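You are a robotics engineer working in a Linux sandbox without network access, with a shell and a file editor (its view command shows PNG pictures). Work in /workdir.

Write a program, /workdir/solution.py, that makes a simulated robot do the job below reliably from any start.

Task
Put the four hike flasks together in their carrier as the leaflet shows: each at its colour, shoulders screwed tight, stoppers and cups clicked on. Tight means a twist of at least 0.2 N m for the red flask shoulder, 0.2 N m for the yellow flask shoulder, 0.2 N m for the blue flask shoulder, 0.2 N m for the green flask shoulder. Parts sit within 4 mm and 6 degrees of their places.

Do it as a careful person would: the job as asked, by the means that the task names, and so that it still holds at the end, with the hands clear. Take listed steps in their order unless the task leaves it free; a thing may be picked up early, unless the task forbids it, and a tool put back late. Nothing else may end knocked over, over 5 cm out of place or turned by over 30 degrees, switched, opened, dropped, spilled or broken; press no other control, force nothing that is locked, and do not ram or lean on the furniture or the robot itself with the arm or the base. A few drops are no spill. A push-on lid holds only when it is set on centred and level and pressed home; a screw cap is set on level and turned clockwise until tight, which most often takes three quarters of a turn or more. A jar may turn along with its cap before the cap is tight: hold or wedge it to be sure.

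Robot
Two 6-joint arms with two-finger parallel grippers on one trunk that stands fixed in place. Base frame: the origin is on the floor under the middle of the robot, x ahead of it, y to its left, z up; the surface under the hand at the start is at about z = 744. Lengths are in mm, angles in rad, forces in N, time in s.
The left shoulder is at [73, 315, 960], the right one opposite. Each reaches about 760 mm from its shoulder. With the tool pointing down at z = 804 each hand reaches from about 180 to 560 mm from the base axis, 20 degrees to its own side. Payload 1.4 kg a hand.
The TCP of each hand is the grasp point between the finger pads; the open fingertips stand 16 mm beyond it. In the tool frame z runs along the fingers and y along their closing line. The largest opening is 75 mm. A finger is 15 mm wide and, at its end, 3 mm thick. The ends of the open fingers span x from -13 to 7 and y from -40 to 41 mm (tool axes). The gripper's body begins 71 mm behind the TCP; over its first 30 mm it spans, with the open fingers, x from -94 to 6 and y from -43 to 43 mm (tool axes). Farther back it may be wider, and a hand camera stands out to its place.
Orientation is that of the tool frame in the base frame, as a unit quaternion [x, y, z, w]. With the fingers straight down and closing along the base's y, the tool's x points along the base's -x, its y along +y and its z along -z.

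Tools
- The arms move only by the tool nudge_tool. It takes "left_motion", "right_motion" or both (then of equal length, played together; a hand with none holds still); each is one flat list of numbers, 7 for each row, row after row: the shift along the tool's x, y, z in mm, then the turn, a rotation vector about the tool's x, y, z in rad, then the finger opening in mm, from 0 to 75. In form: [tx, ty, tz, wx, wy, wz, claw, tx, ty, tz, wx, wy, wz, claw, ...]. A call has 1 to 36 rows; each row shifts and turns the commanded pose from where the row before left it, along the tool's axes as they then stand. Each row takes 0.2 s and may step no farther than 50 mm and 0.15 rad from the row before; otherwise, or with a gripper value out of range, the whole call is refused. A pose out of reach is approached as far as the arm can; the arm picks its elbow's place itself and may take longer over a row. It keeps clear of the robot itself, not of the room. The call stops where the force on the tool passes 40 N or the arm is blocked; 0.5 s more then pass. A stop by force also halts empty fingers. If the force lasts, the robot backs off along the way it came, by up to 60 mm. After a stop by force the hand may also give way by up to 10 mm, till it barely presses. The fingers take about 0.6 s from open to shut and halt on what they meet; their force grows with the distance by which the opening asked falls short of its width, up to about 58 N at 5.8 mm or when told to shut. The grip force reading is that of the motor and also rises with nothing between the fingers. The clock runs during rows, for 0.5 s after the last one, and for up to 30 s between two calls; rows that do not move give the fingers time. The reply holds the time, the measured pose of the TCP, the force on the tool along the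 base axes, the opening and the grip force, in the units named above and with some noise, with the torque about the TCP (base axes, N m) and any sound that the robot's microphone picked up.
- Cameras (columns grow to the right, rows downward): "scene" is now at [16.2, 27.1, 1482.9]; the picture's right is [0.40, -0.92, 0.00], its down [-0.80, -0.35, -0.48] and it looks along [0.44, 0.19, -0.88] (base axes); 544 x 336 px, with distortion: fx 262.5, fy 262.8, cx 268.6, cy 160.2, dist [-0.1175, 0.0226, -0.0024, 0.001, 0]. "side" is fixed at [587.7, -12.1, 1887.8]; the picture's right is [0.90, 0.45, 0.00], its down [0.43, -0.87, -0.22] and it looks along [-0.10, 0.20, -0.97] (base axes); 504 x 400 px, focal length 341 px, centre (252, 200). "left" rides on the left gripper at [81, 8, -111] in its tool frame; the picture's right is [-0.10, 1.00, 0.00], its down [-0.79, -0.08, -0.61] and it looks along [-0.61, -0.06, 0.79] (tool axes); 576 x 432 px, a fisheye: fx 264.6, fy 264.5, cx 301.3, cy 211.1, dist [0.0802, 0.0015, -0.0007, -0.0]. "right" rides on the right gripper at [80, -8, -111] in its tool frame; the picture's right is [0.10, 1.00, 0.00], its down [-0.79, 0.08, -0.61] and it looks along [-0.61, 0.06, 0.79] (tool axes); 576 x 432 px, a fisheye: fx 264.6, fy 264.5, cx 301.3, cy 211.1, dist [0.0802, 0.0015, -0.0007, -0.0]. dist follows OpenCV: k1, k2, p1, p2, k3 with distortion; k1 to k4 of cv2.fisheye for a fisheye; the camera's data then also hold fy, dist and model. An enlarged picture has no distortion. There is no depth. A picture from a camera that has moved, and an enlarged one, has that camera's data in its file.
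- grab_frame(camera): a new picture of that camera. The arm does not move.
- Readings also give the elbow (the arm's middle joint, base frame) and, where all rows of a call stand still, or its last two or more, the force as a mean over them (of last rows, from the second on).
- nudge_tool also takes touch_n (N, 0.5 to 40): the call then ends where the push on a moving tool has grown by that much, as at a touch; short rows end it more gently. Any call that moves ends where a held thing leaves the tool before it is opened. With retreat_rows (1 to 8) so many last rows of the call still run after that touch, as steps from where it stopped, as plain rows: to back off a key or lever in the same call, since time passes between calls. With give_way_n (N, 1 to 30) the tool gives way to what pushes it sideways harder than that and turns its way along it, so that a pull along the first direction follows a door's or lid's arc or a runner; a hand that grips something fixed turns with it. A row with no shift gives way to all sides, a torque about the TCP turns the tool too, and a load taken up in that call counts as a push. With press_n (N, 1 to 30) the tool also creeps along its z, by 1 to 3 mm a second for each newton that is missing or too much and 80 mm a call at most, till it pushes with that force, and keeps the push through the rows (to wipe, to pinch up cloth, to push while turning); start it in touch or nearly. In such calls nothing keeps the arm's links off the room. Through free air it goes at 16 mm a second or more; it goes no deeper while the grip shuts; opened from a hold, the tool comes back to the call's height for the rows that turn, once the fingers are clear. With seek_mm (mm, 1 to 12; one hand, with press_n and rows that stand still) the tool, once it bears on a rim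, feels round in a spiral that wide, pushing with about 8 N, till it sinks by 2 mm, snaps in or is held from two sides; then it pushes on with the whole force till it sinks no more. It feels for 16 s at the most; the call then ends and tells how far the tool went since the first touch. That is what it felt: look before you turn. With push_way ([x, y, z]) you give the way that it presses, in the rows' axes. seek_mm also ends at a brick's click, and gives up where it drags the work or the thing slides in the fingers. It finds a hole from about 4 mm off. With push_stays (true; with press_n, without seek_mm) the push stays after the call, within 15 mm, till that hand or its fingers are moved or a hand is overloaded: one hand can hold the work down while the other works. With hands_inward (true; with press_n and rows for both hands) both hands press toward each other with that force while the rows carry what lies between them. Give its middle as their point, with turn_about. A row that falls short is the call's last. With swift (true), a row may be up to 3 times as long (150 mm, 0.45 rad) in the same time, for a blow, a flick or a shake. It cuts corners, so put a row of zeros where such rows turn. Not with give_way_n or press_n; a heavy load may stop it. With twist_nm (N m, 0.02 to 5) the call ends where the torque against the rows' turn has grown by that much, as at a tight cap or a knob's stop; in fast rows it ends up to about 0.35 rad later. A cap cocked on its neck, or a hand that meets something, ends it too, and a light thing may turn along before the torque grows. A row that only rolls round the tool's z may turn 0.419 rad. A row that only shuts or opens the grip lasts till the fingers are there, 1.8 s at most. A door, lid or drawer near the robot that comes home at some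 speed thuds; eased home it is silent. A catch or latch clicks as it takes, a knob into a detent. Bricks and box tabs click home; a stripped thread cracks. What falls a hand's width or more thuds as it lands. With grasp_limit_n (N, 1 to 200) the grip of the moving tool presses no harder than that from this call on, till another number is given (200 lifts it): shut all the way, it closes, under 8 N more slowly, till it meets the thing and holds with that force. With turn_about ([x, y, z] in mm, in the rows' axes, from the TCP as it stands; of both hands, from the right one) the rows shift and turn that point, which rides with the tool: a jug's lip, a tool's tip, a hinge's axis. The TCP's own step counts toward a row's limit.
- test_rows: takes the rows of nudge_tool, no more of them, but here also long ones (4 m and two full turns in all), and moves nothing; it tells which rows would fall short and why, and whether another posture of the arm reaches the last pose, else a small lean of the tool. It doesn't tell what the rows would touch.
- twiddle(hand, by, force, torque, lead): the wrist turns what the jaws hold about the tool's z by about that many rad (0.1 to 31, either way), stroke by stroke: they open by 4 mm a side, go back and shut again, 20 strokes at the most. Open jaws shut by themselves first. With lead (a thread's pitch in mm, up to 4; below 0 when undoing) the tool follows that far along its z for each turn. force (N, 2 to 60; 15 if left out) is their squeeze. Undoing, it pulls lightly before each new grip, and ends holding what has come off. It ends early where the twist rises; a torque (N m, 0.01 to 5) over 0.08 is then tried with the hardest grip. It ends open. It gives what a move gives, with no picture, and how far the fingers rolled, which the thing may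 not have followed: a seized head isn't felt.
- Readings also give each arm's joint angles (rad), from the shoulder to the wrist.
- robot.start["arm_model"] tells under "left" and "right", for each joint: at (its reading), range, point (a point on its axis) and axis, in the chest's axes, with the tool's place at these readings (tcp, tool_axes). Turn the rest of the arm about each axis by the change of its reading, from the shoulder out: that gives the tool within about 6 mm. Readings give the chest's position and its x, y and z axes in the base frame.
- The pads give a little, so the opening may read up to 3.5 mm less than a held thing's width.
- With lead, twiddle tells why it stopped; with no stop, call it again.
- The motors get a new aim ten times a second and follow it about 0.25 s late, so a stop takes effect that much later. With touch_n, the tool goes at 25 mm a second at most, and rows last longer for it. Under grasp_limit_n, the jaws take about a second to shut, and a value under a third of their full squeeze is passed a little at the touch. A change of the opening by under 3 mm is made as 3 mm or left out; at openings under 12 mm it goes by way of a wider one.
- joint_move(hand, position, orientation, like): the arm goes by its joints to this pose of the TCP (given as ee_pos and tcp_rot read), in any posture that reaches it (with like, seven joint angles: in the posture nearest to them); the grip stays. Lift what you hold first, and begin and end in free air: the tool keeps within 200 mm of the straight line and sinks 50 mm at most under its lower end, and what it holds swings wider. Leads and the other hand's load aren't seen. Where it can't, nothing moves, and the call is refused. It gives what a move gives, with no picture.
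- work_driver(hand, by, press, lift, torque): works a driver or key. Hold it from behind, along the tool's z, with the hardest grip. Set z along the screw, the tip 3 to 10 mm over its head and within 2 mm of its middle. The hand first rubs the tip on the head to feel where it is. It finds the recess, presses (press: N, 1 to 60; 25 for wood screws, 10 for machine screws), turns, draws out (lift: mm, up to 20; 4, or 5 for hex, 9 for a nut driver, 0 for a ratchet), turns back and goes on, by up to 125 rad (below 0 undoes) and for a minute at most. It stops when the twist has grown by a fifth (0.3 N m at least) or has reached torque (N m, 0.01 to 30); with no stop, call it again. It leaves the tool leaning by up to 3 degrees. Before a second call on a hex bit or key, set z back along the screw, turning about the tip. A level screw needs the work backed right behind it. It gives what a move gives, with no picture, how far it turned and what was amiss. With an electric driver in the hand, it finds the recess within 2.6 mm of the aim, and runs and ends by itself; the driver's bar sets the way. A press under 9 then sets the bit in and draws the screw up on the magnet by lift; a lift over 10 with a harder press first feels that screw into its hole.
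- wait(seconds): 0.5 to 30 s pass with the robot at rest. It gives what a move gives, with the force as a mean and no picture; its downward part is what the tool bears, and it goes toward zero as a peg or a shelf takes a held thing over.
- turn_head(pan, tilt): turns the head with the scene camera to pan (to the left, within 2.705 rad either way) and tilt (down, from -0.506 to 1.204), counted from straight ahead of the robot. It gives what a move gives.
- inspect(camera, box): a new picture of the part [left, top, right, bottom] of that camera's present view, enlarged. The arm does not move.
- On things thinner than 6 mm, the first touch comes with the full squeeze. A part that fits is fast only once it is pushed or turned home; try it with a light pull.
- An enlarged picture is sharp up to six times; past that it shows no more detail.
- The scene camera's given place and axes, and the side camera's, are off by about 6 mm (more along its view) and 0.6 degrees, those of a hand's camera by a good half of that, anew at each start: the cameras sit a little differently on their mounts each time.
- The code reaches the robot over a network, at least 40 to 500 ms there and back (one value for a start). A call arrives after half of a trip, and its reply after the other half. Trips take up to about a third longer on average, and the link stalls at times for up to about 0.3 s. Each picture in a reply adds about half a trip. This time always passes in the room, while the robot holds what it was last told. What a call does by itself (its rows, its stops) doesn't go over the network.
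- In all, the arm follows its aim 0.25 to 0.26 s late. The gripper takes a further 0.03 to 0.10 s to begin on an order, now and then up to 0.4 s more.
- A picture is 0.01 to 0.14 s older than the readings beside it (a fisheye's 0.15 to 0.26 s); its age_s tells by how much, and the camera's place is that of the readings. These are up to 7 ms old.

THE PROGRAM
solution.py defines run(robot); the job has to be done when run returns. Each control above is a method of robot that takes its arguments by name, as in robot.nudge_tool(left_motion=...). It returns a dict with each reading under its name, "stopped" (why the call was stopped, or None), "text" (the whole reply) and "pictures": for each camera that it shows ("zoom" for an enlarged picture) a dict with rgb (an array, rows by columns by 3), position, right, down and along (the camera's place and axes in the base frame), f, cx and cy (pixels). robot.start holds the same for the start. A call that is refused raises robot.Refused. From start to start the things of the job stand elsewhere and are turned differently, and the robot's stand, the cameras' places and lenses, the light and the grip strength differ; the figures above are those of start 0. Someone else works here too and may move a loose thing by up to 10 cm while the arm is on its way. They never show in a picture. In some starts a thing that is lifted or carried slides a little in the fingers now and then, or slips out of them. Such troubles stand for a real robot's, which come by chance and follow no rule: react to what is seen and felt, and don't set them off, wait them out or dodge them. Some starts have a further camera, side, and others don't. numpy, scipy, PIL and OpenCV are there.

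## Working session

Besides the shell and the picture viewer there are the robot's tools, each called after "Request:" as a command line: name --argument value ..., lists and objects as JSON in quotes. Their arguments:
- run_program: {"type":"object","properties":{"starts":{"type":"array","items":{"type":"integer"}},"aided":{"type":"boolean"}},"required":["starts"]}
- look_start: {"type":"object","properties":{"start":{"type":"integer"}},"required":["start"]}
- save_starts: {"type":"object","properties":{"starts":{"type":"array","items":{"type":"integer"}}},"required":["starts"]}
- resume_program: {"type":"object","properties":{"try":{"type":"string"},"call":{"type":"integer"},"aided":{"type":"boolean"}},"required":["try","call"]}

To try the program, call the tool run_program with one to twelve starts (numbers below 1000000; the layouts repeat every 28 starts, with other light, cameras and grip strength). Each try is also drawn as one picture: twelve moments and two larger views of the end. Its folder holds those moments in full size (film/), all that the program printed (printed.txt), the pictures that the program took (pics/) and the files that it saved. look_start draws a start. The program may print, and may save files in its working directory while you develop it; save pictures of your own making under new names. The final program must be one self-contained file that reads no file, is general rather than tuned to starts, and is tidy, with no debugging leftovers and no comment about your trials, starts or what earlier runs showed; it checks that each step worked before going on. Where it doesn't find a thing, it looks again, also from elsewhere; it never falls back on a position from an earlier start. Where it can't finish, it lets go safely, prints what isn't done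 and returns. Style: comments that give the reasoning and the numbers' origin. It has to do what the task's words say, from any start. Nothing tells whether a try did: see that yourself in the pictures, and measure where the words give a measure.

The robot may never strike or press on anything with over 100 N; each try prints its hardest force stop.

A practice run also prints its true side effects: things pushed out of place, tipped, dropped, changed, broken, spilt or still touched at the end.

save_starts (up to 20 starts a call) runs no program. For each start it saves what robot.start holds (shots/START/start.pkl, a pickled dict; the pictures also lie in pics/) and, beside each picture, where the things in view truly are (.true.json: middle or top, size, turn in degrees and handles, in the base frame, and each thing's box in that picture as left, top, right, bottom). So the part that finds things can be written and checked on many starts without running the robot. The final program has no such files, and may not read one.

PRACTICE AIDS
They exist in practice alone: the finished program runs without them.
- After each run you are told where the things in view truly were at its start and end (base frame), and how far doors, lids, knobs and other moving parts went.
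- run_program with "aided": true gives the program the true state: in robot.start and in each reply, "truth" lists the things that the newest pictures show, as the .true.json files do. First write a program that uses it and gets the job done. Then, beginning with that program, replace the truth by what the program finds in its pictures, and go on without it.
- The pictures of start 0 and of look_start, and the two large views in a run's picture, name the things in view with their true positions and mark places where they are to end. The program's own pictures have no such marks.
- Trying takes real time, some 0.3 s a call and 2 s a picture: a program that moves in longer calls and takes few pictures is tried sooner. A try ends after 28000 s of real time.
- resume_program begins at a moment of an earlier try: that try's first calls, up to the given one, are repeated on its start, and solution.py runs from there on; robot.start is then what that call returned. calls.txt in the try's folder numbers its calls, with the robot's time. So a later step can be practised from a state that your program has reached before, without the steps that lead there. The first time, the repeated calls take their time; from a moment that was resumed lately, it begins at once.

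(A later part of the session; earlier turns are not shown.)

```bash
cd /workdir; cat src/a_geometry.py src/b_shapes.py src/c_vision.py
```

```text
"""Put four flasks together in their carrier: cases, liners, shoulders, stoppers, cups.

The head camera finds all parts by their outlines. The hand cameras then measure each part
and its seat from close by; one Kalman filter joins all these pictures and so also learns
how far the arms truly are from their readings. Lengths are in mm, angles in rad.
"""
import functools
import itertools
from collections import Counter, namedtuple

import cv2
import numpy as np
from scipy.spatial import ConvexHull
from scipy.spatial.transform import Rotation

# ---------------------------------------------------------------------------- geometry

UP = np.array([0.0, 0.0, 1.0])


def unit(v):
    v = np.asarray(v, float)
    return v / (np.linalg.norm(v, axis=-1, keepdims=True) + 1e-12)


def rotation(vector):
    return Rotation.from_rotvec(vector).as_matrix()


def rotation_vector(matrix):
    return Rotation.from_matrix(matrix).as_rotvec()


def about(axis, angle):
    """Rotation about the x (0), y (1) or z (2) axis."""
    i, j = (axis + 1) % 3, (axis + 2) % 3
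    matrix = np.eye(3)
    matrix[i, i] = matrix[j, j] = np.cos(angle)
    matrix[j, i] = np.sin(angle)
    matrix[i, j] = -matrix[j, i]
    return matrix


def frame(turn=np.eye(3), place=(0, 0, 0)):
    pose = np.eye(4)
    pose[:3, :3], pose[:3, 3] = turn, place
    return pose


def inverse(pose):
    return frame(pose[:3, :3].T, -pose[:3, :3].T @ pose[:3, 3])


def carry(pose, points):
    return np.asarray(points) @ pose[:3, :3].T + pose[:3, 3]


def shifted(pose, by):
    return frame(pose[:3, :3], pose[:3, 3] + by)


def twist(motion, pivot):
    """The transform that turns by motion[3:] about the pivot and shifts by motion[:3]."""
    turn = rotation(motion[3:])
    return frame(turn, pivot + motion[:3] - turn @ pivot)


def twist_columns(axes, origins, pivot):
    """How turns about these axes shift and turn a body, taken at the pivot: 6 x n."""
    return np.vstack([np.cross(axes, pivot - origins).T, axes.T])


def bearing(vector):
    return np.arctan2(vector[1], vector[0])


# ---------------------------------------------------------------------------- kinematics

# Link lengths and joint ranges, from the robot's arm model. Joint 1 turns the arm's plane,
# joints 2 to 4 bend in that plane, and joints 5 and 6 cross at the wrist.
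ARM_BASE = {"left": np.array([60.0, 300.0, 960.0]), "right": np.array([60.0, -300.0, 960.0])}
SHOULDER_OUT, UPPER_ARM, WRIST_LINK = 20.0, 264.0, 74.0
FOREARM = np.array([-60.0, 0.0, 245.0])
WRIST_TO_TCP = np.array([44.0, 0.0, 166.3])
JOINT_MIN = np.array([-2.58, -1.535, 0.035, -1.535, -1.535, -2.059])
JOINT_MAX = np.array([2.58, 2.059, 3.054, 1.535, 1.535, 2.059])
STRAIGHT_ELBOW = np.arctan2(-FOREARM[0], FOREARM[2])


def tool_pose(place, heading, tilt):
    """Fingers closing level, and pointing down but for a tilt out toward the heading."""
    return frame(about(2, heading) @ about(1, np.pi - tilt), place)


def forward(side, q):
    """The tool's pose, and each joint's axis with a point on it."""
    plane = about(2, q[0])
    upper = plane @ about(1, q[1])
    fore = upper @ about(1, q[2])
    link = fore @ about(1, q[3])
    tool = link @ about(0, q[4]) @ about(2, q[5])
    shoulder = ARM_BASE[side] + SHOULDER_OUT * plane[:, 0]
    elbow = shoulder + UPPER_ARM * upper[:, 2]
    fourth = elbow + fore @ FOREARM
    wrist = fourth + WRIST_LINK * link[:, 2]
    axes = np.array([UP, plane[:, 1], plane[:, 1], plane[:, 1], link[:, 0], tool[:, 2]])
    origins = np.array([ARM_BASE[side], shoulder, elbow, fourth, wrist, wrist])
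    return frame(tool, wrist + tool @ WRIST_TO_TCP), axes, origins


def jacobian(side, q, pivot):
    _, axes, origins = forward(side, q)
    return twist_columns(axes, origins, pivot)


def backward(side, pose):
    """The joint angles for a tool pose, and the room that the elbow has left: below zero when
    it is nearly straight, as the tool can hardly be steered along the arm there."""
    wrist = carry(pose, -WRIST_TO_TCP) - ARM_BASE[side]
    first = bearing(wrist)
    m = about(2, -first) @ pose[:3, :3]
    pitch = (np.arctan2(m[0, 2], m[2, 2]) + np.pi / 2) % (2 * np.pi) - np.pi / 2
    out = np.hypot(wrist[0], wrist[1]) - SHOULDER_OUT - WRIST_LINK * np.sin(pitch)
    high = wrist[2] - WRIST_LINK * np.cos(pitch)
    fore = np.linalg.norm(FOREARM)
    cosine = (out ** 2 + high ** 2 - UPPER_ARM ** 2 - fore ** 2) / (2 * UPPER_ARM * fore)
    needed = np.arccos(np.clip(cosine, -1, 1))
    bend = max(needed, 0.1)
    second = np.arctan2(out, high) - np.arctan2(fore * np.sin(bend),
                                                UPPER_ARM + fore * np.cos(bend))
    third = bend + STRAIGHT_ELBOW
    q = np.array([first, second, third, pitch - second - third,
                  -np.arcsin(np.clip(m[1, 2], -1, 1)), np.arctan2(m[1, 0], m[1, 1])])
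    return q, (needed - 0.15) / 3


# ---------------------------------------------------------------------------- shapes

COLOURS = ("red", "yellow", "blue", "green")


def circle(radius, height, angles):
    """Points on a level circle about the z axis, and their tangents."""
    c, s = np.cos(angles), np.sin(angles)
    return np.c_[radius * c, radius * s, 0 * c + height], np.c_[-s, c, 0 * c]


class Turned:
    """A solid of revolution. Its profile of (radius, height) runs up the outside and back
    down the inside; marks are the profile's corners that show as edges from the front too,
    top is how the middle of its top looks, where that tells it from other things, and leans
    are the angles from upright, in degrees, at which it can lie on its side, steadiest first."""

    def __init__(self, profile, marks, top=None, leans=(90,)):
        self.profile, self.marks, self.top = np.array(profile, float), marks, top
        self.leans = np.radians(leans)
        self.radius, self.height = self.profile.max(axis=0)
        self.middle = UP * self.height / 2
        self.reach, self.width = np.hypot(self.radius, self.height / 2), self.radius
        self.along = unit(np.diff(self.profile, axis=0))
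        self.normal = np.c_[self.along[:, 1], -self.along[:, 0]]
        self.ways = circle(1.0, 0.0, np.linspace(-np.pi / 2, np.pi / 2, 9))[0][:, :2].T
        self.extents = (self.profile @ self.ways).max(axis=0)

    def extent(self, way):
        """How far the shape reaches from its origin in this direction."""
        return np.max(self.profile @ (np.linalg.norm(way[:2]), way[2]))

    def distance(self, points):
        """How far points are from the shape's convex hull."""
        planar = np.stack([np.hypot(points[..., 0], points[..., 1]), points[..., 2]], axis=-1)
        return (planar @ self.ways - self.extents).max(axis=-1)

    def hides(self, points, eye):
        """Whether the sight line from each point to the eye crosses a cone of the profile."""
        length = np.linalg.norm(eye - points, axis=1)
        way = (eye - points) / length[:, None]
        start, step = self.profile[:-1], np.diff(self.profile, axis=0)
        rise = np.where(abs(step[:, 1:]) < 0.02, 0.02, step[:, 1:])
        slope = step[:, :1] / rise
        r0, r1 = start[:, :1] + slope * (points[:, 2] - start[:, 1:]), slope * way[:, 2]
        a = (way[:, :2] ** 2).sum(1) - r1 ** 2 + 1e-12
        b = (points[:, :2] * way[:, :2]).sum(1) - r0 * r1
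        square = b * b - a * ((points[:, :2] ** 2).sum(1) - r0 ** 2)
        hidden = np.zeros(len(points), bool)
        for sign in (-1, 1):
            t = (sign * np.sqrt(np.maximum(square, 0)) - b) / a
            share = (points[:, 2] + t * way[:, 2] - start[:, 1:]) / rise
            hidden |= ((square > 0) & (t > 0.7) & (t < length) & (abs(share - 0.5) <= 0.5)).any(0)
        return hidden

    def contour(self, eye, step):
        """Points and tangents of the silhouette and the marks, about a step apart."""
        away, toward = np.hypot(eye[0], eye[1]) + 1e-6, bearing(eye)
        pieces = []
        for i, (corner, along, normal) in enumerate(zip(self.profile, self.along, self.normal)):
            side = self.profile[i + 1] - corner
            count = int(round(np.linalg.norm(side) / step))
            if normal[0] > 0.05 and count:
                cosine = (corner[0] - normal[1] * (eye[2] - corner[1]) / normal[0]) / away
                line = corner + np.outer((np.arange(count) + 0.5) / count, side)
                for sign in (-1, 1) if abs(cosine) < 1 else ():
                    plane = np.array([about(2, toward + sign * np.arccos(cosine))[:, 0], UP])
                    pieces.append((line @ plane, np.tile(along @ plane, (count, 1))))
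            if i and corner[0] > 0:
                angles = np.arange(0, 2 * np.pi, step / corner[0])
                before, after = [n[0] * (away * np.cos(angles) - corner[0])
                                 + n[1] * (eye[2] - corner[1]) > 0
                                 for n in self.normal[i - 1:i + 1]]
                convex = self.normal[i - 1] @ along < 0
                shows = ((before != after) & convex) | (before & after & (i in self.marks))
                pieces.append(circle(*corner, angles[shows] + toward))
        return [np.vstack(part) for part in zip(*pieces)]

    def patches(self, eye, colour):
        """Points of the outside that face the eye, under the colour that they should show."""
        heights = np.linspace(0.1, 0.95, 6) * self.height
        top = self.profile[:, 1].argmax()
        radii = np.interp(heights, self.profile[2:top + 1, 1], self.profile[2:top + 1, 0])
        angles = bearing(eye) + np.linspace(-1.0, 1.0, 5)
        found = {colour: np.vstack([circle(r - 2, z, angles)[0] for r, z in zip(radii, heights)])}
        if self.top and eye[2] - self.height > 0.2 * np.hypot(eye[0], eye[1]):
            found[self.top] = circle(7, self.height, np.arange(6.0))[0]
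        return found


class Faceted:
    """A convex solid with lines on it that show as edges, and coloured patches."""

    def __init__(self, corners, lines=(), patches=None):
        self.corners = np.array(corners, float)
        self.planes = np.unique(ConvexHull(self.corners).equations.round(6), axis=0)
        self.middle = self.corners.mean(axis=0)
        self.reach = self.width = np.linalg.norm(self.corners - self.middle, axis=1).max()
        self.lines, self.coloured = [np.array(line, float) for line in lines], patches or {}

    def distance(self, points):
        """How far points are outside the farthest face: their distance, or a bit less."""
        return (points @ self.planes[:, :3].T + self.planes[:, 3]).max(axis=-1)

    def hides(self, points, eye):
        out = points @ self.planes[:, :3].T + self.planes[:, 3] + 0.3
        rate = (eye - points) @ self.planes[:, :3].T + 1e-9
        enters = np.where(rate < 0, -out / rate, 0).max(axis=1)
        return enters < np.where(rate > 0, -out / rate, 1).min(axis=1)

    def contour(self, eye, step):
        points, tangents = [], []
        for line in self.lines:
            sides = np.diff(line, axis=0)
            run = np.r_[0, np.cumsum(np.linalg.norm(sides, axis=1))]
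            at = np.arange(min(step, run[-1]) / 2, run[-1], step)
            which = np.searchsorted(run, at) - 1
            tangents.append(unit(sides[which]))
            points.append(line[which] + (at - run[which])[:, None] * tangents[-1])
        return np.vstack(points), np.vstack(tangents)

    def patches(self, eye, colour):
        return self.coloured


def box(*spans):
    return list(itertools.product(*spans))


# All sizes below were measured on enlarged pictures of the parts and of the gripper.
WELLS = {colour: np.array([-120.0 + 80 * i, 10.0, 7.0]) for i, colour in enumerate(COLOURS)}


class Carrier(Faceted):
    """The wooden block: four wells of radius 30.5 with a 2 mm chamfer, a label before each."""

    def __init__(self):
        def loop(xs, first, second):
            return [(xs[i], *(first, second)[j])
                    for i, j in ((0, 0), (1, 0), (1, 1), (0, 1), (0, 0))]
        lines, labels = [loop((-165, 165), (-54, 40), (54, 40))], {}
        for colour, (x, _, _) in WELLS.items():
            lines.append(loop((x - 28, x + 28), (-49.5, 40.3), (-28.5, 40.3)))
            lines.append(loop((x - 28, x + 28), (-54.3, 10), (-54.3, 30)))
            labels[colour] = np.array(box(x + np.linspace(-24, 24, 5), (-46.5, -31.5), [40.3]))
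        # The solid ends below the chamfers, so that it does not hide their lower edges.
        super().__init__(box((-165, 165), (-54, 54), (0, 38)), lines, labels)

    def contour(self, eye, step):
        pieces = [super().contour(eye, 1.5 * step)]
        out, tangents = circle(1.0, 0.0, np.arange(0, 2 * np.pi, step / 32.5))
        for x, y, _ in WELLS.values():
            rim = np.array([x, y, 40]) + 32.5 * out
            faces_eye = ((eye - rim) * (UP - out)).sum(axis=1) > 0
            pieces.append((rim - 2 * faces_eye[:, None] * (out + UP), tangents))
        return [np.vstack(part) for part in zip(*pieces)]


def leaflet_board():
    """The leaning board, with its foot along y: its edges and the rules of its 4 x 2 panels."""
    lean = about(1, 0.54)
    lines = [[(0, -212, z), (0, 212, z)] for z in (0, 139, 271.5, 302)]
    lines += [[(0, y, 8), (0, y, 271)] for y in (-212, -101.5, 0, 101.5, 212)]
    corners = box((0, 4), (-212, 212), (0, 302))
    return Faceted(np.array(corners) @ lean.T, np.array(lines, float) @ lean.T)


def finger(sign):
    """A finger in tool axes, with its pad in the plane y = 0."""
    corners = ((7, 17, 4.5), (-8, 17, 4.5), (-66, -42, 22), (10, -62, 30))
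    return Faceted([(x, sign * y, z) for x, z, thick in corners for y in (-1, thick)])


def gripper():
    """The gripper's body. Its lines are the open fingers as their own camera sees them."""
    edge = np.array([(-31.2, 37.5, -22), (-15, 37.5, 4), (4.6, 37.5, 16), (4.6, 40.8, 16),
                     (6, 43.2, -2), (7, 43.8, -12), (7, 55.3, -40)])
    return Faceted(box((-94, 12), (-48, 48), (-190, -58)), [edge, edge * (1, -1, 1)])


SHAPES = {
    "case": Turned([(0, 0), (27.3, 0), (29.55, 2.4), (29.5, 22), (29.9, 27), (29.9, 88),
                    (29.6, 93), (29.65, 112.8), (26.55, 112.8), (26.4, 124.9), (24.5, 125.3),
                    (24.5, 3), (0, 3)], marks=[10]),
    "liner": Turned([(0, 0), (20, 0), (22.2, 1.4), (23.1, 4), (23.15, 117.6), (16, 128.8),
                     (15.9, 145.4), (12.1, 145.6), (12.1, 3), (0, 3)], marks=[7], top="dark"),
    "shoulder": Turned([(26.8, 14), (26.8, 0), (29.9, 0), (29.85, 16.7), (26.3, 16.7),
                        (26.4, 26.5), (20.3, 39.6), (16.9, 40.1), (16.9, 33), (26.8, 14)],
                       marks=[1, 7], leans=(115, 90)),
    "stopper": Turned([(0, 0), (9.5, 0), (11.7, 4), (12.1, 7), (12.1, 11), (11.7, 14.3),
                       (15.9, 14.3), (15.9, 29.5), (15.3, 30.2), (0, 30.2)],
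                      marks=[3, 4, 8], top="white", leans=(90, 70)),
    "cup": Turned([(25.5, 44), (27, 0), (29.75, 0), (29.7, 9), (28.3, 43.8), (25.8, 47),
                   (0, 47)], marks=[1], leans=(92,)),
    "carrier": Carrier(),
    "leaflet": leaflet_board(),
    "gripper": gripper(),
}
FINGERS = {sign: finger(sign) for sign in (-1, 1)}
PLATE = Faceted(box((-80, 160), (-430, 430), (700, 863)))  # the arms are mounted on it


# ---------------------------------------------------------------------------- pictures

DIRECTIONS = 12   # edge directions that are told apart in a search
HALF_EDGE = 0.03  # the contrast per pixel that counts as half an edge (an 8 % step)
HUES = {"red": (357, 15), "yellow": (49, 16), "blue": (219, 20), "green": (133, 32)}  # degrees


def sample(image, pixels):
    pixels = pixels.astype(np.float32)
    return cv2.remap(image, pixels[..., 0], pixels[..., 1], cv2.INTER_LINEAR)


def contrast(slopes, light):
    """Slopes of brightness and of two colour differences, relative to the light that is there:
    so an edge is as strong in shade as in sun. The 14 keeps the grain of dark parts down."""
    return slopes / (light + 14) @ np.float32([[1 / 3] * 3, [0.6, -0.6, 0], [0.3, 0.3, -0.6]]).T


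def stitch(tiles):
    """One picture from enlargements of one camera; they differ only in scale and centre."""
    f = np.median([tile["f"] for tile in tiles])
    ends = np.array([(np.array([(0, 0), tile["rgb"].shape[1::-1]]) - (tile["cx"], tile["cy"]))
                     * f / tile["f"] for tile in tiles])
    low = ends.min(axis=(0, 1))
    width, height = (ends.max(axis=(0, 1)) - low).astype(int)
    rgb = np.zeros((height, width, 3), np.uint8)
    for tile, (start, _) in zip(tiles, ends):
        scale = f / tile["f"]
        warp = np.c_[scale * np.eye(2), start - low + (scale - 1) / 2]
        cv2.warpAffine(tile["rgb"], warp, (width, height), rgb, cv2.INTER_CUBIC,
                       cv2.BORDER_TRANSPARENT)
    return dict(tiles[0], rgb=rgb, f=f, cx=-low[0], cy=-low[1])


def light_colour(rgb):
    """Most of any whole view is the grey table, so its median is the colour of the light."""
    lit = cv2.blur(rgb, (3, 3))[::4, ::4].reshape(-1, 3).astype(np.float32)
    lit = lit[lit.sum(axis=1) > 150]
    return np.median(lit / lit.mean(axis=1)[:, None], axis=0) if len(lit) else 1


class Picture:
    """A picture with its lens. Its edges and colours are worked out when they are first needed."""

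    def __init__(self, data, cast=None):
        self.data, self.rgb, self.f, self.maps = data, data["rgb"], data["f"], {}
        self.size = np.array(self.rgb.shape[1::-1])
        self.cast = light_colour(self.rgb) if cast is None else cast
        axes = np.column_stack([data["right"], data["down"], data["along"]])
        self.pose_read = frame(Rotation.from_matrix(axes).as_matrix(), data["position"])

    def smooth(self):
        return cv2.GaussianBlur(self.rgb.astype(np.float32), (0, 0), 0.9)

    def slopes(self):
        return [cv2.Scharr(self.smooth, -1, dx, 1 - dx) / 32 for dx in (1, 0)]

    def pixels(self, points):
        """Where points in camera axes lie in the array."""
        x, y, z = np.moveaxis(points, -1, 0)
        k = self.data.get("dist", np.zeros(5))
        if self.data.get("model") == "fisheye":
            out = np.hypot(x, y) + 1e-9
            angle = np.arctan2(out, z)
            gain = angle * np.polyval([*k[3::-1], 1], angle ** 2) / out
            u, v = x * gain, y * gain
        else:
            u, v = x / np.maximum(z, 1), y / np.maximum(z, 1)
        return np.stack([self.f * u + self.data["cx"],
                         self.data.get("fy", self.f) * v + self.data["cy"]], axis=-1) - 0.5

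    def inside(self, pixels, margin=3):
        inside = ((pixels > margin) & (pixels < self.size - 1 - margin)).all(axis=-1)
        if self.data.get("model") == "fisheye":  # its corners are black, from 1.23 f outward
            out = np.linalg.norm(pixels - (self.data["cx"], self.data["cy"]), axis=-1)
            inside &= out < 1.23 * self.f - margin
        return inside

    def look_up(self, maps, layer, pixels):
        """The maps' values at the nearest pixels, from 0 to 1; outside the picture 0.2."""
        u, v = np.moveaxis((pixels + 0.5).astype(np.int32), -1, 0)
        inside = (u >= 0) & (u < self.size[0]) & (v >= 0) & (v < self.size[1])
        return np.where(inside, maps[layer, v * inside, u * inside], 51) / np.float32(255)

    def edge_maps(self, slack):
        """For each direction, how clear an edge there is within slack pixels of each pixel."""
        if "ridges" not in self.maps:
            gx, gy = [contrast(slope, self.smooth) for slope in self.slopes]
            xx, xy, yy = [cv2.blur(np.einsum("ijk,ijk->ij", a, b), (3, 3))
                          for a, b in ((gx, gx), (gx, gy), (gy, gy))]
            edge, angle = np.sqrt(np.hypot(xx - yy, 2 * xy)), np.arctan2(2 * xy, xx - yy) / 2
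            # Only an edge's crest counts, or strong edges would match from far off.
            here = np.dstack(np.meshgrid(*map(np.arange, self.size.astype(np.float32))))
            across = np.dstack([np.cos(angle), np.sin(angle)])
            crest = edge >= np.maximum(sample(edge, here + across), sample(edge, here - across))
            edge = 255 * crest * edge ** 2 / (edge ** 2 + (0.6 * HALF_EDGE) ** 2)
            layer = angle * (DIRECTIONS / np.pi)
            self.maps["ridges"] = [
                (edge * np.clip(1.7 - abs((layer - k + 6) % DIRECTIONS - 6), 0, 1)).astype(np.uint8)
                for k in range(DIRECTIONS)]
        if slack not in self.maps:
            disc = cv2.getStructuringElement(cv2.MORPH_ELLIPSE, (2 * slack + 1,) * 2)
            self.maps[slack] = np.array([cv2.blur(cv2.dilate(ridges, disc), (slack | 1,) * 2)
                                         for ridges in self.maps["ridges"]])
        return self.maps[slack]

    def colour_map(self, colour):
        """How well each pixel shows the colour."""
        if "hsv" not in self.maps:
            self.maps["hsv"] = cv2.cvtColor((self.smooth + 3) / self.cast, cv2.COLOR_RGB2HSV)
        if colour not in self.maps:
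            hue, saturation, value = cv2.split(self.maps["hsv"])
            match = 1 - np.clip((saturation - 0.18) / 0.13, 0, 1)
            if colour in HUES:
                middle, spread = HUES[colour]
                off = abs((hue - middle + 180) % 360 - 180) / spread
                match = (1 - match) * np.clip(3 - 2 * off, 0, 1)
            elif colour != "grey":
                light = value / cv2.blur(value, (int(0.12 * self.f),) * 2)
                match = (match * np.clip((light - 0.9) / 0.12, 0, 1) if colour == "white"
                         else np.clip((1 - light) / 0.25, 0, 1))
            self.maps[colour] = (255 * match).astype(np.uint8)[None]
        return self.maps[colour]

    def edges_across(self, pixels, normals, reach):
        """The edges on a short line across each outline point: offsets and strengths."""
        steps = np.arange(-reach - 1, reach + 2)
        tangents = normals[:, ::-1] * (-1, 1)
        line = pixels[:, None] + steps[:, None] * normals[:, None]
        slopes = np.array([np.mean([sample(slope, line + side * tangents[:, None])
                                    for side in (-1.5, 0, 1.5)], axis=0) for slope in self.slopes])
        across, along = [np.einsum("dpsc,pd->psc", slopes, way) for way in (normals, tangents)]
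        # The plain slope tells where an edge is; its contrast would peak on the dark side.
        slope = np.linalg.norm(across, axis=2)
        before, here, after = slope[:, :-2], slope[:, 1:-1], slope[:, 2:]
        peak = (here > before) & (here >= after)
        across, along = np.linalg.norm(contrast([across, along], sample(self.smooth, line)), axis=3)
        edge = np.maximum(across - 2 * along - 0.003, 0)[:, 1:-1] * peak
        vertex = 0.5 * (after - before) / np.maximum(2 * here - after - before, 1e-6)
        return steps[1:-1] + vertex * peak, edge / (edge + HALF_EDGE)


class Outline:
    """What a shape should look like in a picture, and how that changes as the shape moves."""

    def __init__(self, picture, camera, shape, pose, blockers=(), spacing=5):
        self.picture, self.to_camera, self.eye = picture, inverse(camera), camera[:3, 3]
        self.shape, self.pose, self.pivot = shape, pose, carry(pose, shape.middle)
        self.blockers = [b for b in blockers if self.may_hide(*b)]
        self.scale = picture.f / np.linalg.norm(self.eye - self.pivot)  # pixels per mm
        own_eye = carry(inverse(pose), self.eye)
        step = np.clip(spacing / self.scale, shape.reach / 30, shape.reach / 5)
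        points, tangents = shape.contour(own_eye, step)
        free = ~shape.hides(points, own_eye)
        points, tangents = carry(pose, points[free]), tangents[free] @ pose[:3, :3].T
        shown = self.shown(points)
        self.share = shown.mean() if len(shown) else 0.0
        self.length = shown.sum() * step / (5.5 * shape.reach)  # about 1 for a whole silhouette
        self.points = points[shown]
        self.pixels, self.motion = self.place(self.points)
        along = unit(np.einsum("pdk,pk->pd", self.motion[..., :3], tangents[shown]))
        self.normals = along[:, ::-1] * (1, -1)

    def may_hide(self, shape, pose):
        sight, other = self.pivot - self.eye, carry(pose, shape.middle) - self.eye
        nearest = sight * np.clip(other @ sight / (sight @ sight), 0, 1)
        return np.linalg.norm(other - nearest) < shape.reach + self.shape.reach

    def project(self, points):
        return self.picture.pixels(carry(self.to_camera, points))

    def shown(self, points):
        shown = self.picture.inside(self.project(points))
        for shape, pose in self.blockers if shown.any() else ():
            # Parts in a stack are equally wide, and must not hide each other's sides.
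            back = np.diag([1 + 0.6 / shape.width] * 2 + [1, 1]) @ inverse(pose)
            shown &= ~shape.hides(carry(back, points), carry(back, self.eye))
        return shown

    def place(self, points):
        """The points' pixels, and their change with a shift and turn of the shape: n x 2 x 6."""
        pixels = self.project(points)
        shift = np.stack([self.project(points + 0.1 * e) - pixels for e in np.eye(3)], -1) * 10
        return pixels, np.dstack([shift, np.cross((points - self.pivot)[:, None], shift)])

    def edge_scores(self, motions, slack):
        """The mean edge strength along the outline after each of these small motions."""
        layer = np.round(bearing(self.normals.T) / np.pi * DIRECTIONS).astype(int) % DIRECTIONS
        pixels = self.pixels + np.moveaxis(self.motion @ motions.T, 2, 0)
        return self.picture.look_up(self.picture.edge_maps(slack), layer, pixels).mean(axis=1)

    def colour_scores(self, motions, colour):
        """The share of the shape that shows the right colour after each of these motions."""
        patches = self.shape.patches(carry(inverse(self.pose), self.eye), colour)
        scores = []
        for name, points in patches.items():
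            points = carry(self.pose, points)
            pixels, motion = self.place(points[self.shown(points)])
            if len(pixels) > 2:
                pixels = pixels + np.moveaxis(motion @ motions.T, 2, 0)
                tints = self.picture.look_up(self.picture.colour_map(name), 0, pixels)
                scores.append(tints.mean(axis=1))
        return np.mean(scores, axis=0) if scores else np.full(len(motions), 0.5 if patches else 1)
```

```bash
cd /workdir; cat src/d_world.py
```

```text
# ---------------------------------------------------------------------------- what is where

# Standard deviations of a pose: three shifts and three turns in its parent's axes.
FIXED = np.zeros(6)
HEAD_MOUNT = np.array([6, 6, 10, 0.012, 0.012, 0.012])      # as the robot's data sheet says
HAND_MOUNT = np.array([4, 4, 4, 0.008, 0.008, 0.008])
BETWEEN_VIEWS = np.array([1.5, 1.5, 1, 0.005, 0.005, 0.01])  # how far two kept views disagree
RESTING = np.array([12, 12, 1, 0, 0, 0.2])                  # a fallen part, on the table,
LEANING = np.array([15, 15, 15, 0.2, 0.2, 0.15])            # against other things
IN_MOUTH = np.array([3, 3, 8, 0.1, 0.1, 0])                 # or in a flask
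# How far each joint truly is from its reading: by an offset that stays all through a job,
# and by a play that changes with posture and load. Measured with the hand cameras.
JOINT_OFFSETS = np.array([0.012, 0.012, 0.035, 0.035, 0.03, 0.035])
JOINT_PLAY = np.array([0.002, 0.002, 0.003, 0.004, 0.004, 0.005])


class Body:
    """Something with a pose on a parent body. Six entries of the filter's state correct it."""

    def __init__(self, world, entries=6):
        self.world, self.entries = world, world.new_entries(entries)
        self.parent, self.local, self.pivot = None, np.eye(4), np.zeros(3)

    def attach(self, parent, pose, doubt, middle=np.zeros(3)):
        """Put the body at this pose of the base frame, to ride on the parent from now on."""
        self.parent = parent
        self.local = inverse(parent.pose()) @ pose if parent else pose
        self.pivot = carry(self.local, middle)
        self.world.reset(self.entries, doubt)

    def rides_on(self, other):
        return self is other or bool(self.parent) and self.parent.rides_on(other)

    def doubt(self, more):
        self.world.covariance[self.entries, self.entries] += np.square(more)

    def pose(self):
        own = twist(self.world.state[self.entries], self.pivot) @ self.local
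        return self.parent.pose() @ own if self.parent else own

    def columns(self, pivot):
        """How the body shifts and turns with each entry of the state."""
        columns = np.zeros((6, len(self.world.state)))
        above = np.eye(4)
        if self.parent:
            columns, above = self.parent.columns(pivot), self.parent.pose()
        centre = carry(above, self.pivot + self.world.state[self.entries[:3]])
        columns[:3, self.entries[:3]] = above[:3, :3]
        columns[:, self.entries[3:]] = twist_columns(above[:3, :3].T, centre, pivot)
        return columns


class Thing(Body):
    """A part, the carrier or the leaflet. It has no parent while its place is unknown."""

    def __init__(self, world, kind, colour=None):
        super().__init__(world)
        self.kind, self.colour, self.shape = kind, colour, SHAPES[kind]

    def __str__(self):
        return f"{self.colour} {self.kind}" if self.colour in COLOURS else self.kind

    def put(self, parent, pose, doubt):
        self.attach(parent, pose, doubt, self.shape.middle)

    def loosen(self, shift):
        """The thing may have slid and turned on its support by about this much."""
        self.doubt(np.array([1, 1, 0, 0, 0, 1 / self.shape.reach]) * shift)

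    def middle(self):
        return carry(self.pose(), self.shape.middle)

    def spine(self, pose):
        """Points along a part's axis, were it at this pose."""
        return carry(pose, np.outer(np.linspace(10, self.shape.height - 10, 5), UP))

    def distance(self, points):
        return self.shape.distance(carry(inverse(self.pose()), points))


class Hand(Body):
    """Where a tool truly is: at the joint readings plus each joint's offset and play, and
    shifted as a whole."""

    def __init__(self, world, side):
        super().__init__(world, 15)
        self.side, self.camera = side, Body(world)
        self.q, self.width = np.zeros(6), 75.0
        self.snags = []  # the poses at which something has gone wrong
        self.gripper = Thing(world, "gripper")
        self.gripper.put(self, self.pose(), FIXED)
        # In the middle of the work space the readings are right but for some millimetres,
        # so there the shift makes up for what the offsets do.
        root = np.diag([*JOINT_OFFSETS, *JOINT_PLAY, 5, 5, 5])
        middle = np.array([0, 0.3, 1.6, 1.2, 0, 0])
        root[12:, :6] = -jacobian(side, middle, forward(side, middle)[0][:3, 3])[:3] * JOINT_OFFSETS
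        world.covariance[np.ix_(self.entries, self.entries)] = root @ root.T

    def read(self, q, width):
        """Take new readings. The farther the arm has gone, the less is left of its old play."""
        keep = np.exp(-abs(q - self.q).sum() / 0.3)
        play, covariance = self.entries[6:12], self.world.covariance
        self.world.state[play] *= keep
        covariance[play] *= keep
        covariance[:, play] *= keep
        covariance[play, play] += (1 - keep ** 2) * JOINT_PLAY ** 2
        self.q, self.width = q, width

    def error(self):
        return self.world.state[self.entries[:12]].reshape(2, 6).sum(axis=0)

    def shift(self):
        return self.world.state[self.entries[12:]]

    def pose(self):
        return self.pose_at(self.q)

    def pose_at(self, q):
        return shifted(forward(self.side, q + self.error())[0], self.shift())

    def joints_for(self, pose):
        """The readings at which the tool is truly at this pose, and their room to the limits."""
        q, room = backward(self.side, shifted(pose, -self.shift()))
        q = q - self.error()
        return q, min(room, (q - JOINT_MIN).min(), (JOINT_MAX - q).min())

    def columns(self, pivot):
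        columns = np.zeros((6, len(self.world.state)))
        joints = jacobian(self.side, self.q + self.error(), pivot - self.shift())
        columns[:, self.entries] = np.hstack([joints, joints, np.eye(6, 3)])
        return columns

    def solids(self):
        pose = self.pose()
        fingers = [(shape, pose @ frame(place=(0, sign * self.width / 2, 0)))
                   for sign, shape in FINGERS.items()]
        return fingers + [(self.gripper.shape, pose)]


class View:
    """A picture that is kept, as a camera that stays where it was, with the hands as they were."""

    def __init__(self, picture, camera):
        self.picture = Picture(picture.data, picture.cast)  # without its maps, which are bulky
        self.eye = camera.pose()
        self.hands = [solid for hand in camera.world.hands.values() for solid in hand.solids()]

    def pose(self):
        return self.eye

    def columns(self, pivot):
        return 0

    def solids(self):
        return self.hands


class World:
    """A Kalman filter over the poses of all things and the errors of arms and cameras."""

    def __init__(self):
        self.state, self.covariance = np.zeros(0), np.zeros((0, 0))
        self.random = np.random.default_rng(0)
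        self.table, self.head = Body(self), Body(self)
        self.table.attach(None, frame(place=742 * UP), [0, 0, 8, 0, 0, 0])
        self.hands = {side: Hand(self, side) for side in ARM_BASE}
        self.carrier, self.leaflet = Thing(self, "carrier"), Thing(self, "leaflet")
        self.parts = [Thing(self, kind, "grey" if kind in ("liner", "stopper") else colour)
                      for kind in ("case", "liner", "shoulder", "stopper", "cup")
                      for colour in COLOURS]

    def new_entries(self, count):
        self.state = np.pad(self.state, (0, count))
        self.covariance = np.pad(self.covariance, (0, count))
        return np.arange(len(self.state) - count, len(self.state))

    def reset(self, entries, doubt):
        self.state[entries] = self.covariance[entries] = self.covariance[:, entries] = 0
        self.covariance[entries, entries] = np.square(doubt)

    def known(self):
        return [thing for thing in (self.carrier, self.leaflet, *self.parts) if thing.parent]

    def blockers(self, camera, but):
        """All that may stand in the camera's way, as shapes with their poses."""
        found = [(thing.shape, thing.pose()) for thing in self.known() if thing is not but]
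        for hand in [camera] if isinstance(camera, View) else self.hands.values():
            found += hand.solids() if but.kind != "gripper" else []
        return found + [(PLATE, np.eye(4))]

    def match(self, picture, camera, thing, roam=True):
        return Match(picture, camera, thing, self.blockers(camera, thing), roam)

    def room(self, points, but=None):
        """How far each point is from the nearest known thing."""
        distances = [thing.distance(points) for thing in self.known() if not thing.rides_on(but)]
        return np.min(distances + [np.full(points.shape[:-1], np.inf)], axis=0)

    def scan(self, picture, camera, thing, stances, cells):
        """Poses on the table at which the picture looks most like the thing, best first.

        The outline is worked out once for each cell of the table and slid about in it."""
        blockers, eye, shape = self.blockers(camera, thing), camera.pose(), thing.shape
        places = np.c_[cells, np.full(len(cells), self.table.pose()[2, 3])]
        found = []
        for place, seen in zip(places, carry(inverse(eye), places + shape.middle)):
            if seen[2] < 30 or not picture.inside(picture.pixels(seen), -20):
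                continue
            count = int(np.clip(CELL * picture.f / np.linalg.norm(seen) / 2.5, 8, 40))
            slides = ((np.arange(count) + 0.5) / count - 0.5) * CELL
            motions = np.array(box(slides, slides, *[[0]] * 4))
            for stance in stances:
                outline = Outline(picture, eye, shape, shifted(stance, place), blockers, 7)
                if outline.share < 0.4:
                    continue
                colour = outline.colour_scores(motions, thing.colour)
                likely, colour = motions[colour > 0.35], colour[colour > 0.35]
                if len(likely):
                    scores = outline.edge_scores(likely, 2) * np.minimum(colour / 0.8, 1)
                    found.append((scores.max() * outline.share ** 0.3,
                                  shifted(outline.pose, likely[scores.argmax(), :3])))
        return [pose for score, pose in sorted(found, key=lambda f: -f[0])[:60] if score > 0.2]

    def search(self, picture, camera, things, stances, cells):
        """Find these like things in the picture, among the cells of the table."""
        poses = self.scan(picture, camera, things[0], stances, cells)
        for thing in things:
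            def fitted(pose):
                thing.put(self.table, pose, [50, 50, 0, 0, 0, 0.3])
                return self.match(picture, camera, thing, roam=False)
            free = [pose for pose in poses if self.room(carry(pose, thing.shape.middle), thing) > 9]
            match = fitted(max(free[:8], key=lambda pose: fitted(pose).rank)) if free else None
            if match and match.good:
                match.accept()
            else:
                thing.parent = None

    def fit_views(self, part, views):
        """Fit the part to one view after the other. Gives how much they speak for it."""
        evidence = 0
        for view in views:
            part.doubt(BETWEEN_VIEWS)
            match = self.match(view.picture, view, part)
            evidence += match.evidence
            if match.good:
                match.accept()
            elif evidence < -0.1:
                break
        return evidence

    def has_room(self, part):
        """Whether the part stays out of the table, the leaflet and the other parts. It may well
        touch them, even with an end, so only the inner stretch of its axis has to keep off."""
        pose = part.pose()
        return pose[2, 3] - part.shape.extent(-pose[2, :3]) > self.table.pose()[2, 3] - 8 and all(
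            other.distance(part.spine(pose)[1:-1]).min() > part.shape.radius / 3
            for other in self.known() if other not in (part, self.carrier))

    def judge(self, part, guesses, views, least):
        """Put the part by the one of these guesses (pose and doubt) that the views bear out best,
        if with at least this evidence. That a part leans on something is less likely than that
        it rests on the table, and such a fit has more freedom, so it counts less."""
        state, covariance, most = self.state, self.covariance, least
        best = state, covariance, None, part.local, part.pivot
        for pose, doubt in guesses:
            self.state, self.covariance = state.copy(), covariance.copy()
            part.put(self.table, pose, doubt)
            evidence = self.fit_views(part, views) * (0.8 if doubt is LEANING else 1)
            if evidence > most and (doubt is IN_MOUTH or self.has_room(part)):
                most = evidence
                best = self.state, self.covariance, self.table, part.local, part.pivot
        self.state, self.covariance, part.parent, part.local, part.pivot = best


CELL = 50.0
ALL_CELLS = np.array(box(np.arange(150, 901, CELL), np.arange(-450, 901, CELL)))
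WORK_MIDDLE = np.array([525.0, 225.0])


def cells_around(place, radius):
    """The cells that cover the work area within this radius of a place."""
    return ALL_CELLS[np.linalg.norm(ALL_CELLS - place[:2], axis=1) < radius + CELL * 0.7]


class Match:
    """A thing's outline fitted to a picture: an iterated update of the filter, which takes
    effect only when it is accepted. With roam, the thing may be anywhere within its doubt."""

    def __init__(self, picture, camera, thing, blockers, roam):
        self.picture, self.camera, self.thing, self.blockers = picture, camera, thing, blockers
        self.world, self.roam = thing.world, roam
        self.before = self.state = self.world.state
        self.flaw = np.zeros(6)  # the part of the thing's motion that is put down to errors
        self.score = self.rank = self.evidence = 0.0
        self.good = False
        self.visible = self.redraw()
        plain = self.outline.share > 0.7 and self.outline.scale * thing.shape.width > 9
        if self.visible and (not roam or self.capture()):
            self.fit()
        self.gone = plain and self.score < 0.3  # it should be in plain sight, and is not
        self.world.state = self.before

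    def relative(self, thing, pivot):
        return thing.columns(pivot) - self.camera.columns(pivot)

    def redraw(self):
        """Draw the outline at the present guess. False if too little of it is in sight."""
        self.world.state, thing = self.state, self.thing
        pose = twist(self.flaw, thing.middle()) @ thing.pose()
        outline = Outline(self.picture, self.camera.pose(), thing.shape, pose, self.blockers)
        # Blur and lens shift an edge by some 0.4 px, the shapes are off by some 0.15 mm.
        # That also errs the thing's size, and so its distance, and its turn.
        error = np.hypot(0.4 / outline.scale, 0.15)
        depth = np.r_[outline.pivot - outline.eye, 0, 0, 0] * error / thing.shape.width
        turn = 2 * error / thing.shape.reach
        self.noise = np.diag([error ** 2] * 3 + [turn ** 2] * 3) + np.outer(depth, depth)
        columns = self.relative(thing, outline.pivot)
        self.outline, self.gain = outline, self.world.covariance @ columns.T
        self.spread = columns @ self.gain + self.noise
        self.moved = columns @ (self.state - self.before) + self.flaw
        return len(outline.pixels) >= (12 if outline.share > 0.25 else 50)

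    def move_to(self, motion):
        weights = np.linalg.solve(self.spread, motion)
        self.state, self.flaw = self.before + self.gain @ weights, self.noise @ weights
        return self.redraw()

    def capture(self):
        """Get near the right edges: try many likely poses, then more around the best ones."""
        values, vectors = np.linalg.eigh(self.spread - self.noise)
        root = vectors * np.sqrt(np.maximum(values, 0))
        blur = np.sqrt(np.mean(np.sum((self.outline.motion @ root) ** 2, axis=(1, 2))) / 2)
        width, best, random = 1.5, np.zeros((1, 6)), self.world.random
        while blur * width > 0.7:
            tries = best[random.integers(len(best), size=3000)]
            tries = np.vstack([best, tries + width * random.normal(size=tries.shape)])
            motions, slack = tries @ root.T - self.moved, 5 if blur * width > 15 else 2
            scores = (self.outline.edge_scores(motions, slack)
                      + 0.3 * self.outline.colour_scores(motions, self.thing.colour))
            if self.thing is self.world.carrier and blur * width > 6 * self.outline.scale:
                scores += 3 * self.company_scores(motions, slack)
            best = tries[np.argsort(0.002 * (tries ** 2).sum(axis=1) - scores)[:20]]
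            if not self.move_to(root @ best[0]):
                return False
            width /= 2.5
        return True

    def company_scores(self, motions, slack):
        """While the camera's own pose is in doubt, all other things in view help to find it."""
        scores = [np.zeros(len(motions))]
        for other in self.world.known():
            outline = Outline(self.picture, self.camera.pose(), other.shape, other.pose(), (), 8)
            if outline.share > 0.5:
                along = self.relative(other, outline.pivot) @ self.gain @ np.linalg.inv(self.spread)
                scores.append(outline.edge_scores(motions @ along.T, slack))
        return np.mean(scores, axis=0)

    def fit(self):
        """Draw each outline point to the likeliest edge across it, in ever narrower bands."""
        for reach in (4, 3, 2, 2):
            outline = self.outline
            grain = max(1.0, 0.35 * outline.scale)  # in a close view, 0.35 mm count as a pixel
            offsets, strengths = self.picture.edges_across(outline.pixels, outline.normals,
                                                           int(reach * grain) + 2)
            rows = np.einsum("pd,pdk->pk", outline.normals, outline.motion)
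            step, each = np.zeros(6), np.arange(len(rows))
            for narrow in (0.6, 0.5, 0.4):
                miss = offsets - (rows @ step)[:, None]
                likely = strengths ** 2 * np.exp(-0.5 * (miss / (narrow * reach * grain)) ** 2)
                chosen = each, likely.argmax(axis=1)
                trust = likely[chosen] / (likely[chosen] + 0.08)
                # Neighbouring points share their errors, so they count as 60 at the most.
                weighted = rows.T * trust * min(1, 60 / len(rows)) / (0.2 * reach * grain) ** 2
                self.information = weighted @ rows
                pull = weighted @ offsets[chosen] + self.information @ self.moved
                step = self.spread @ self.blend() @ pull - self.moved
            if not self.move_to(self.moved + step):
                return
        support = np.mean((abs(miss[chosen]) < 1.2 * grain) & (trust > 0.2))
        tint = self.outline.colour_scores(np.zeros((1, 6)), self.thing.colour)[0]
        if any(part.parent is self.thing is self.world.carrier for part in self.world.parts):
            tint = max(tint, 0.6)  # the cases in it may hide or shade all its labels
        surprise = np.sqrt(self.moved @ np.linalg.solve(self.spread, self.moved))
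        # A thing that is only followed need not prove its colours, as the hand may shade it.
        self.score = support * min(tint / 0.7 + 0.35 * self.roam, 1)
        self.rank = support * tint * self.outline.share ** 0.5  # to choose between places
        self.evidence = (support * min(tint / 0.7, 1) - 0.5) * self.outline.length
        self.good = self.score > 0.5 and surprise < 6

    def blend(self):
        return np.linalg.inv(np.eye(6) + self.information @ self.spread)

    def accept(self):
        less = self.gain @ self.blend() @ self.information @ self.gain.T
        self.world.state = self.state
        self.world.covariance = self.world.covariance - (less + less.T) / 2
```

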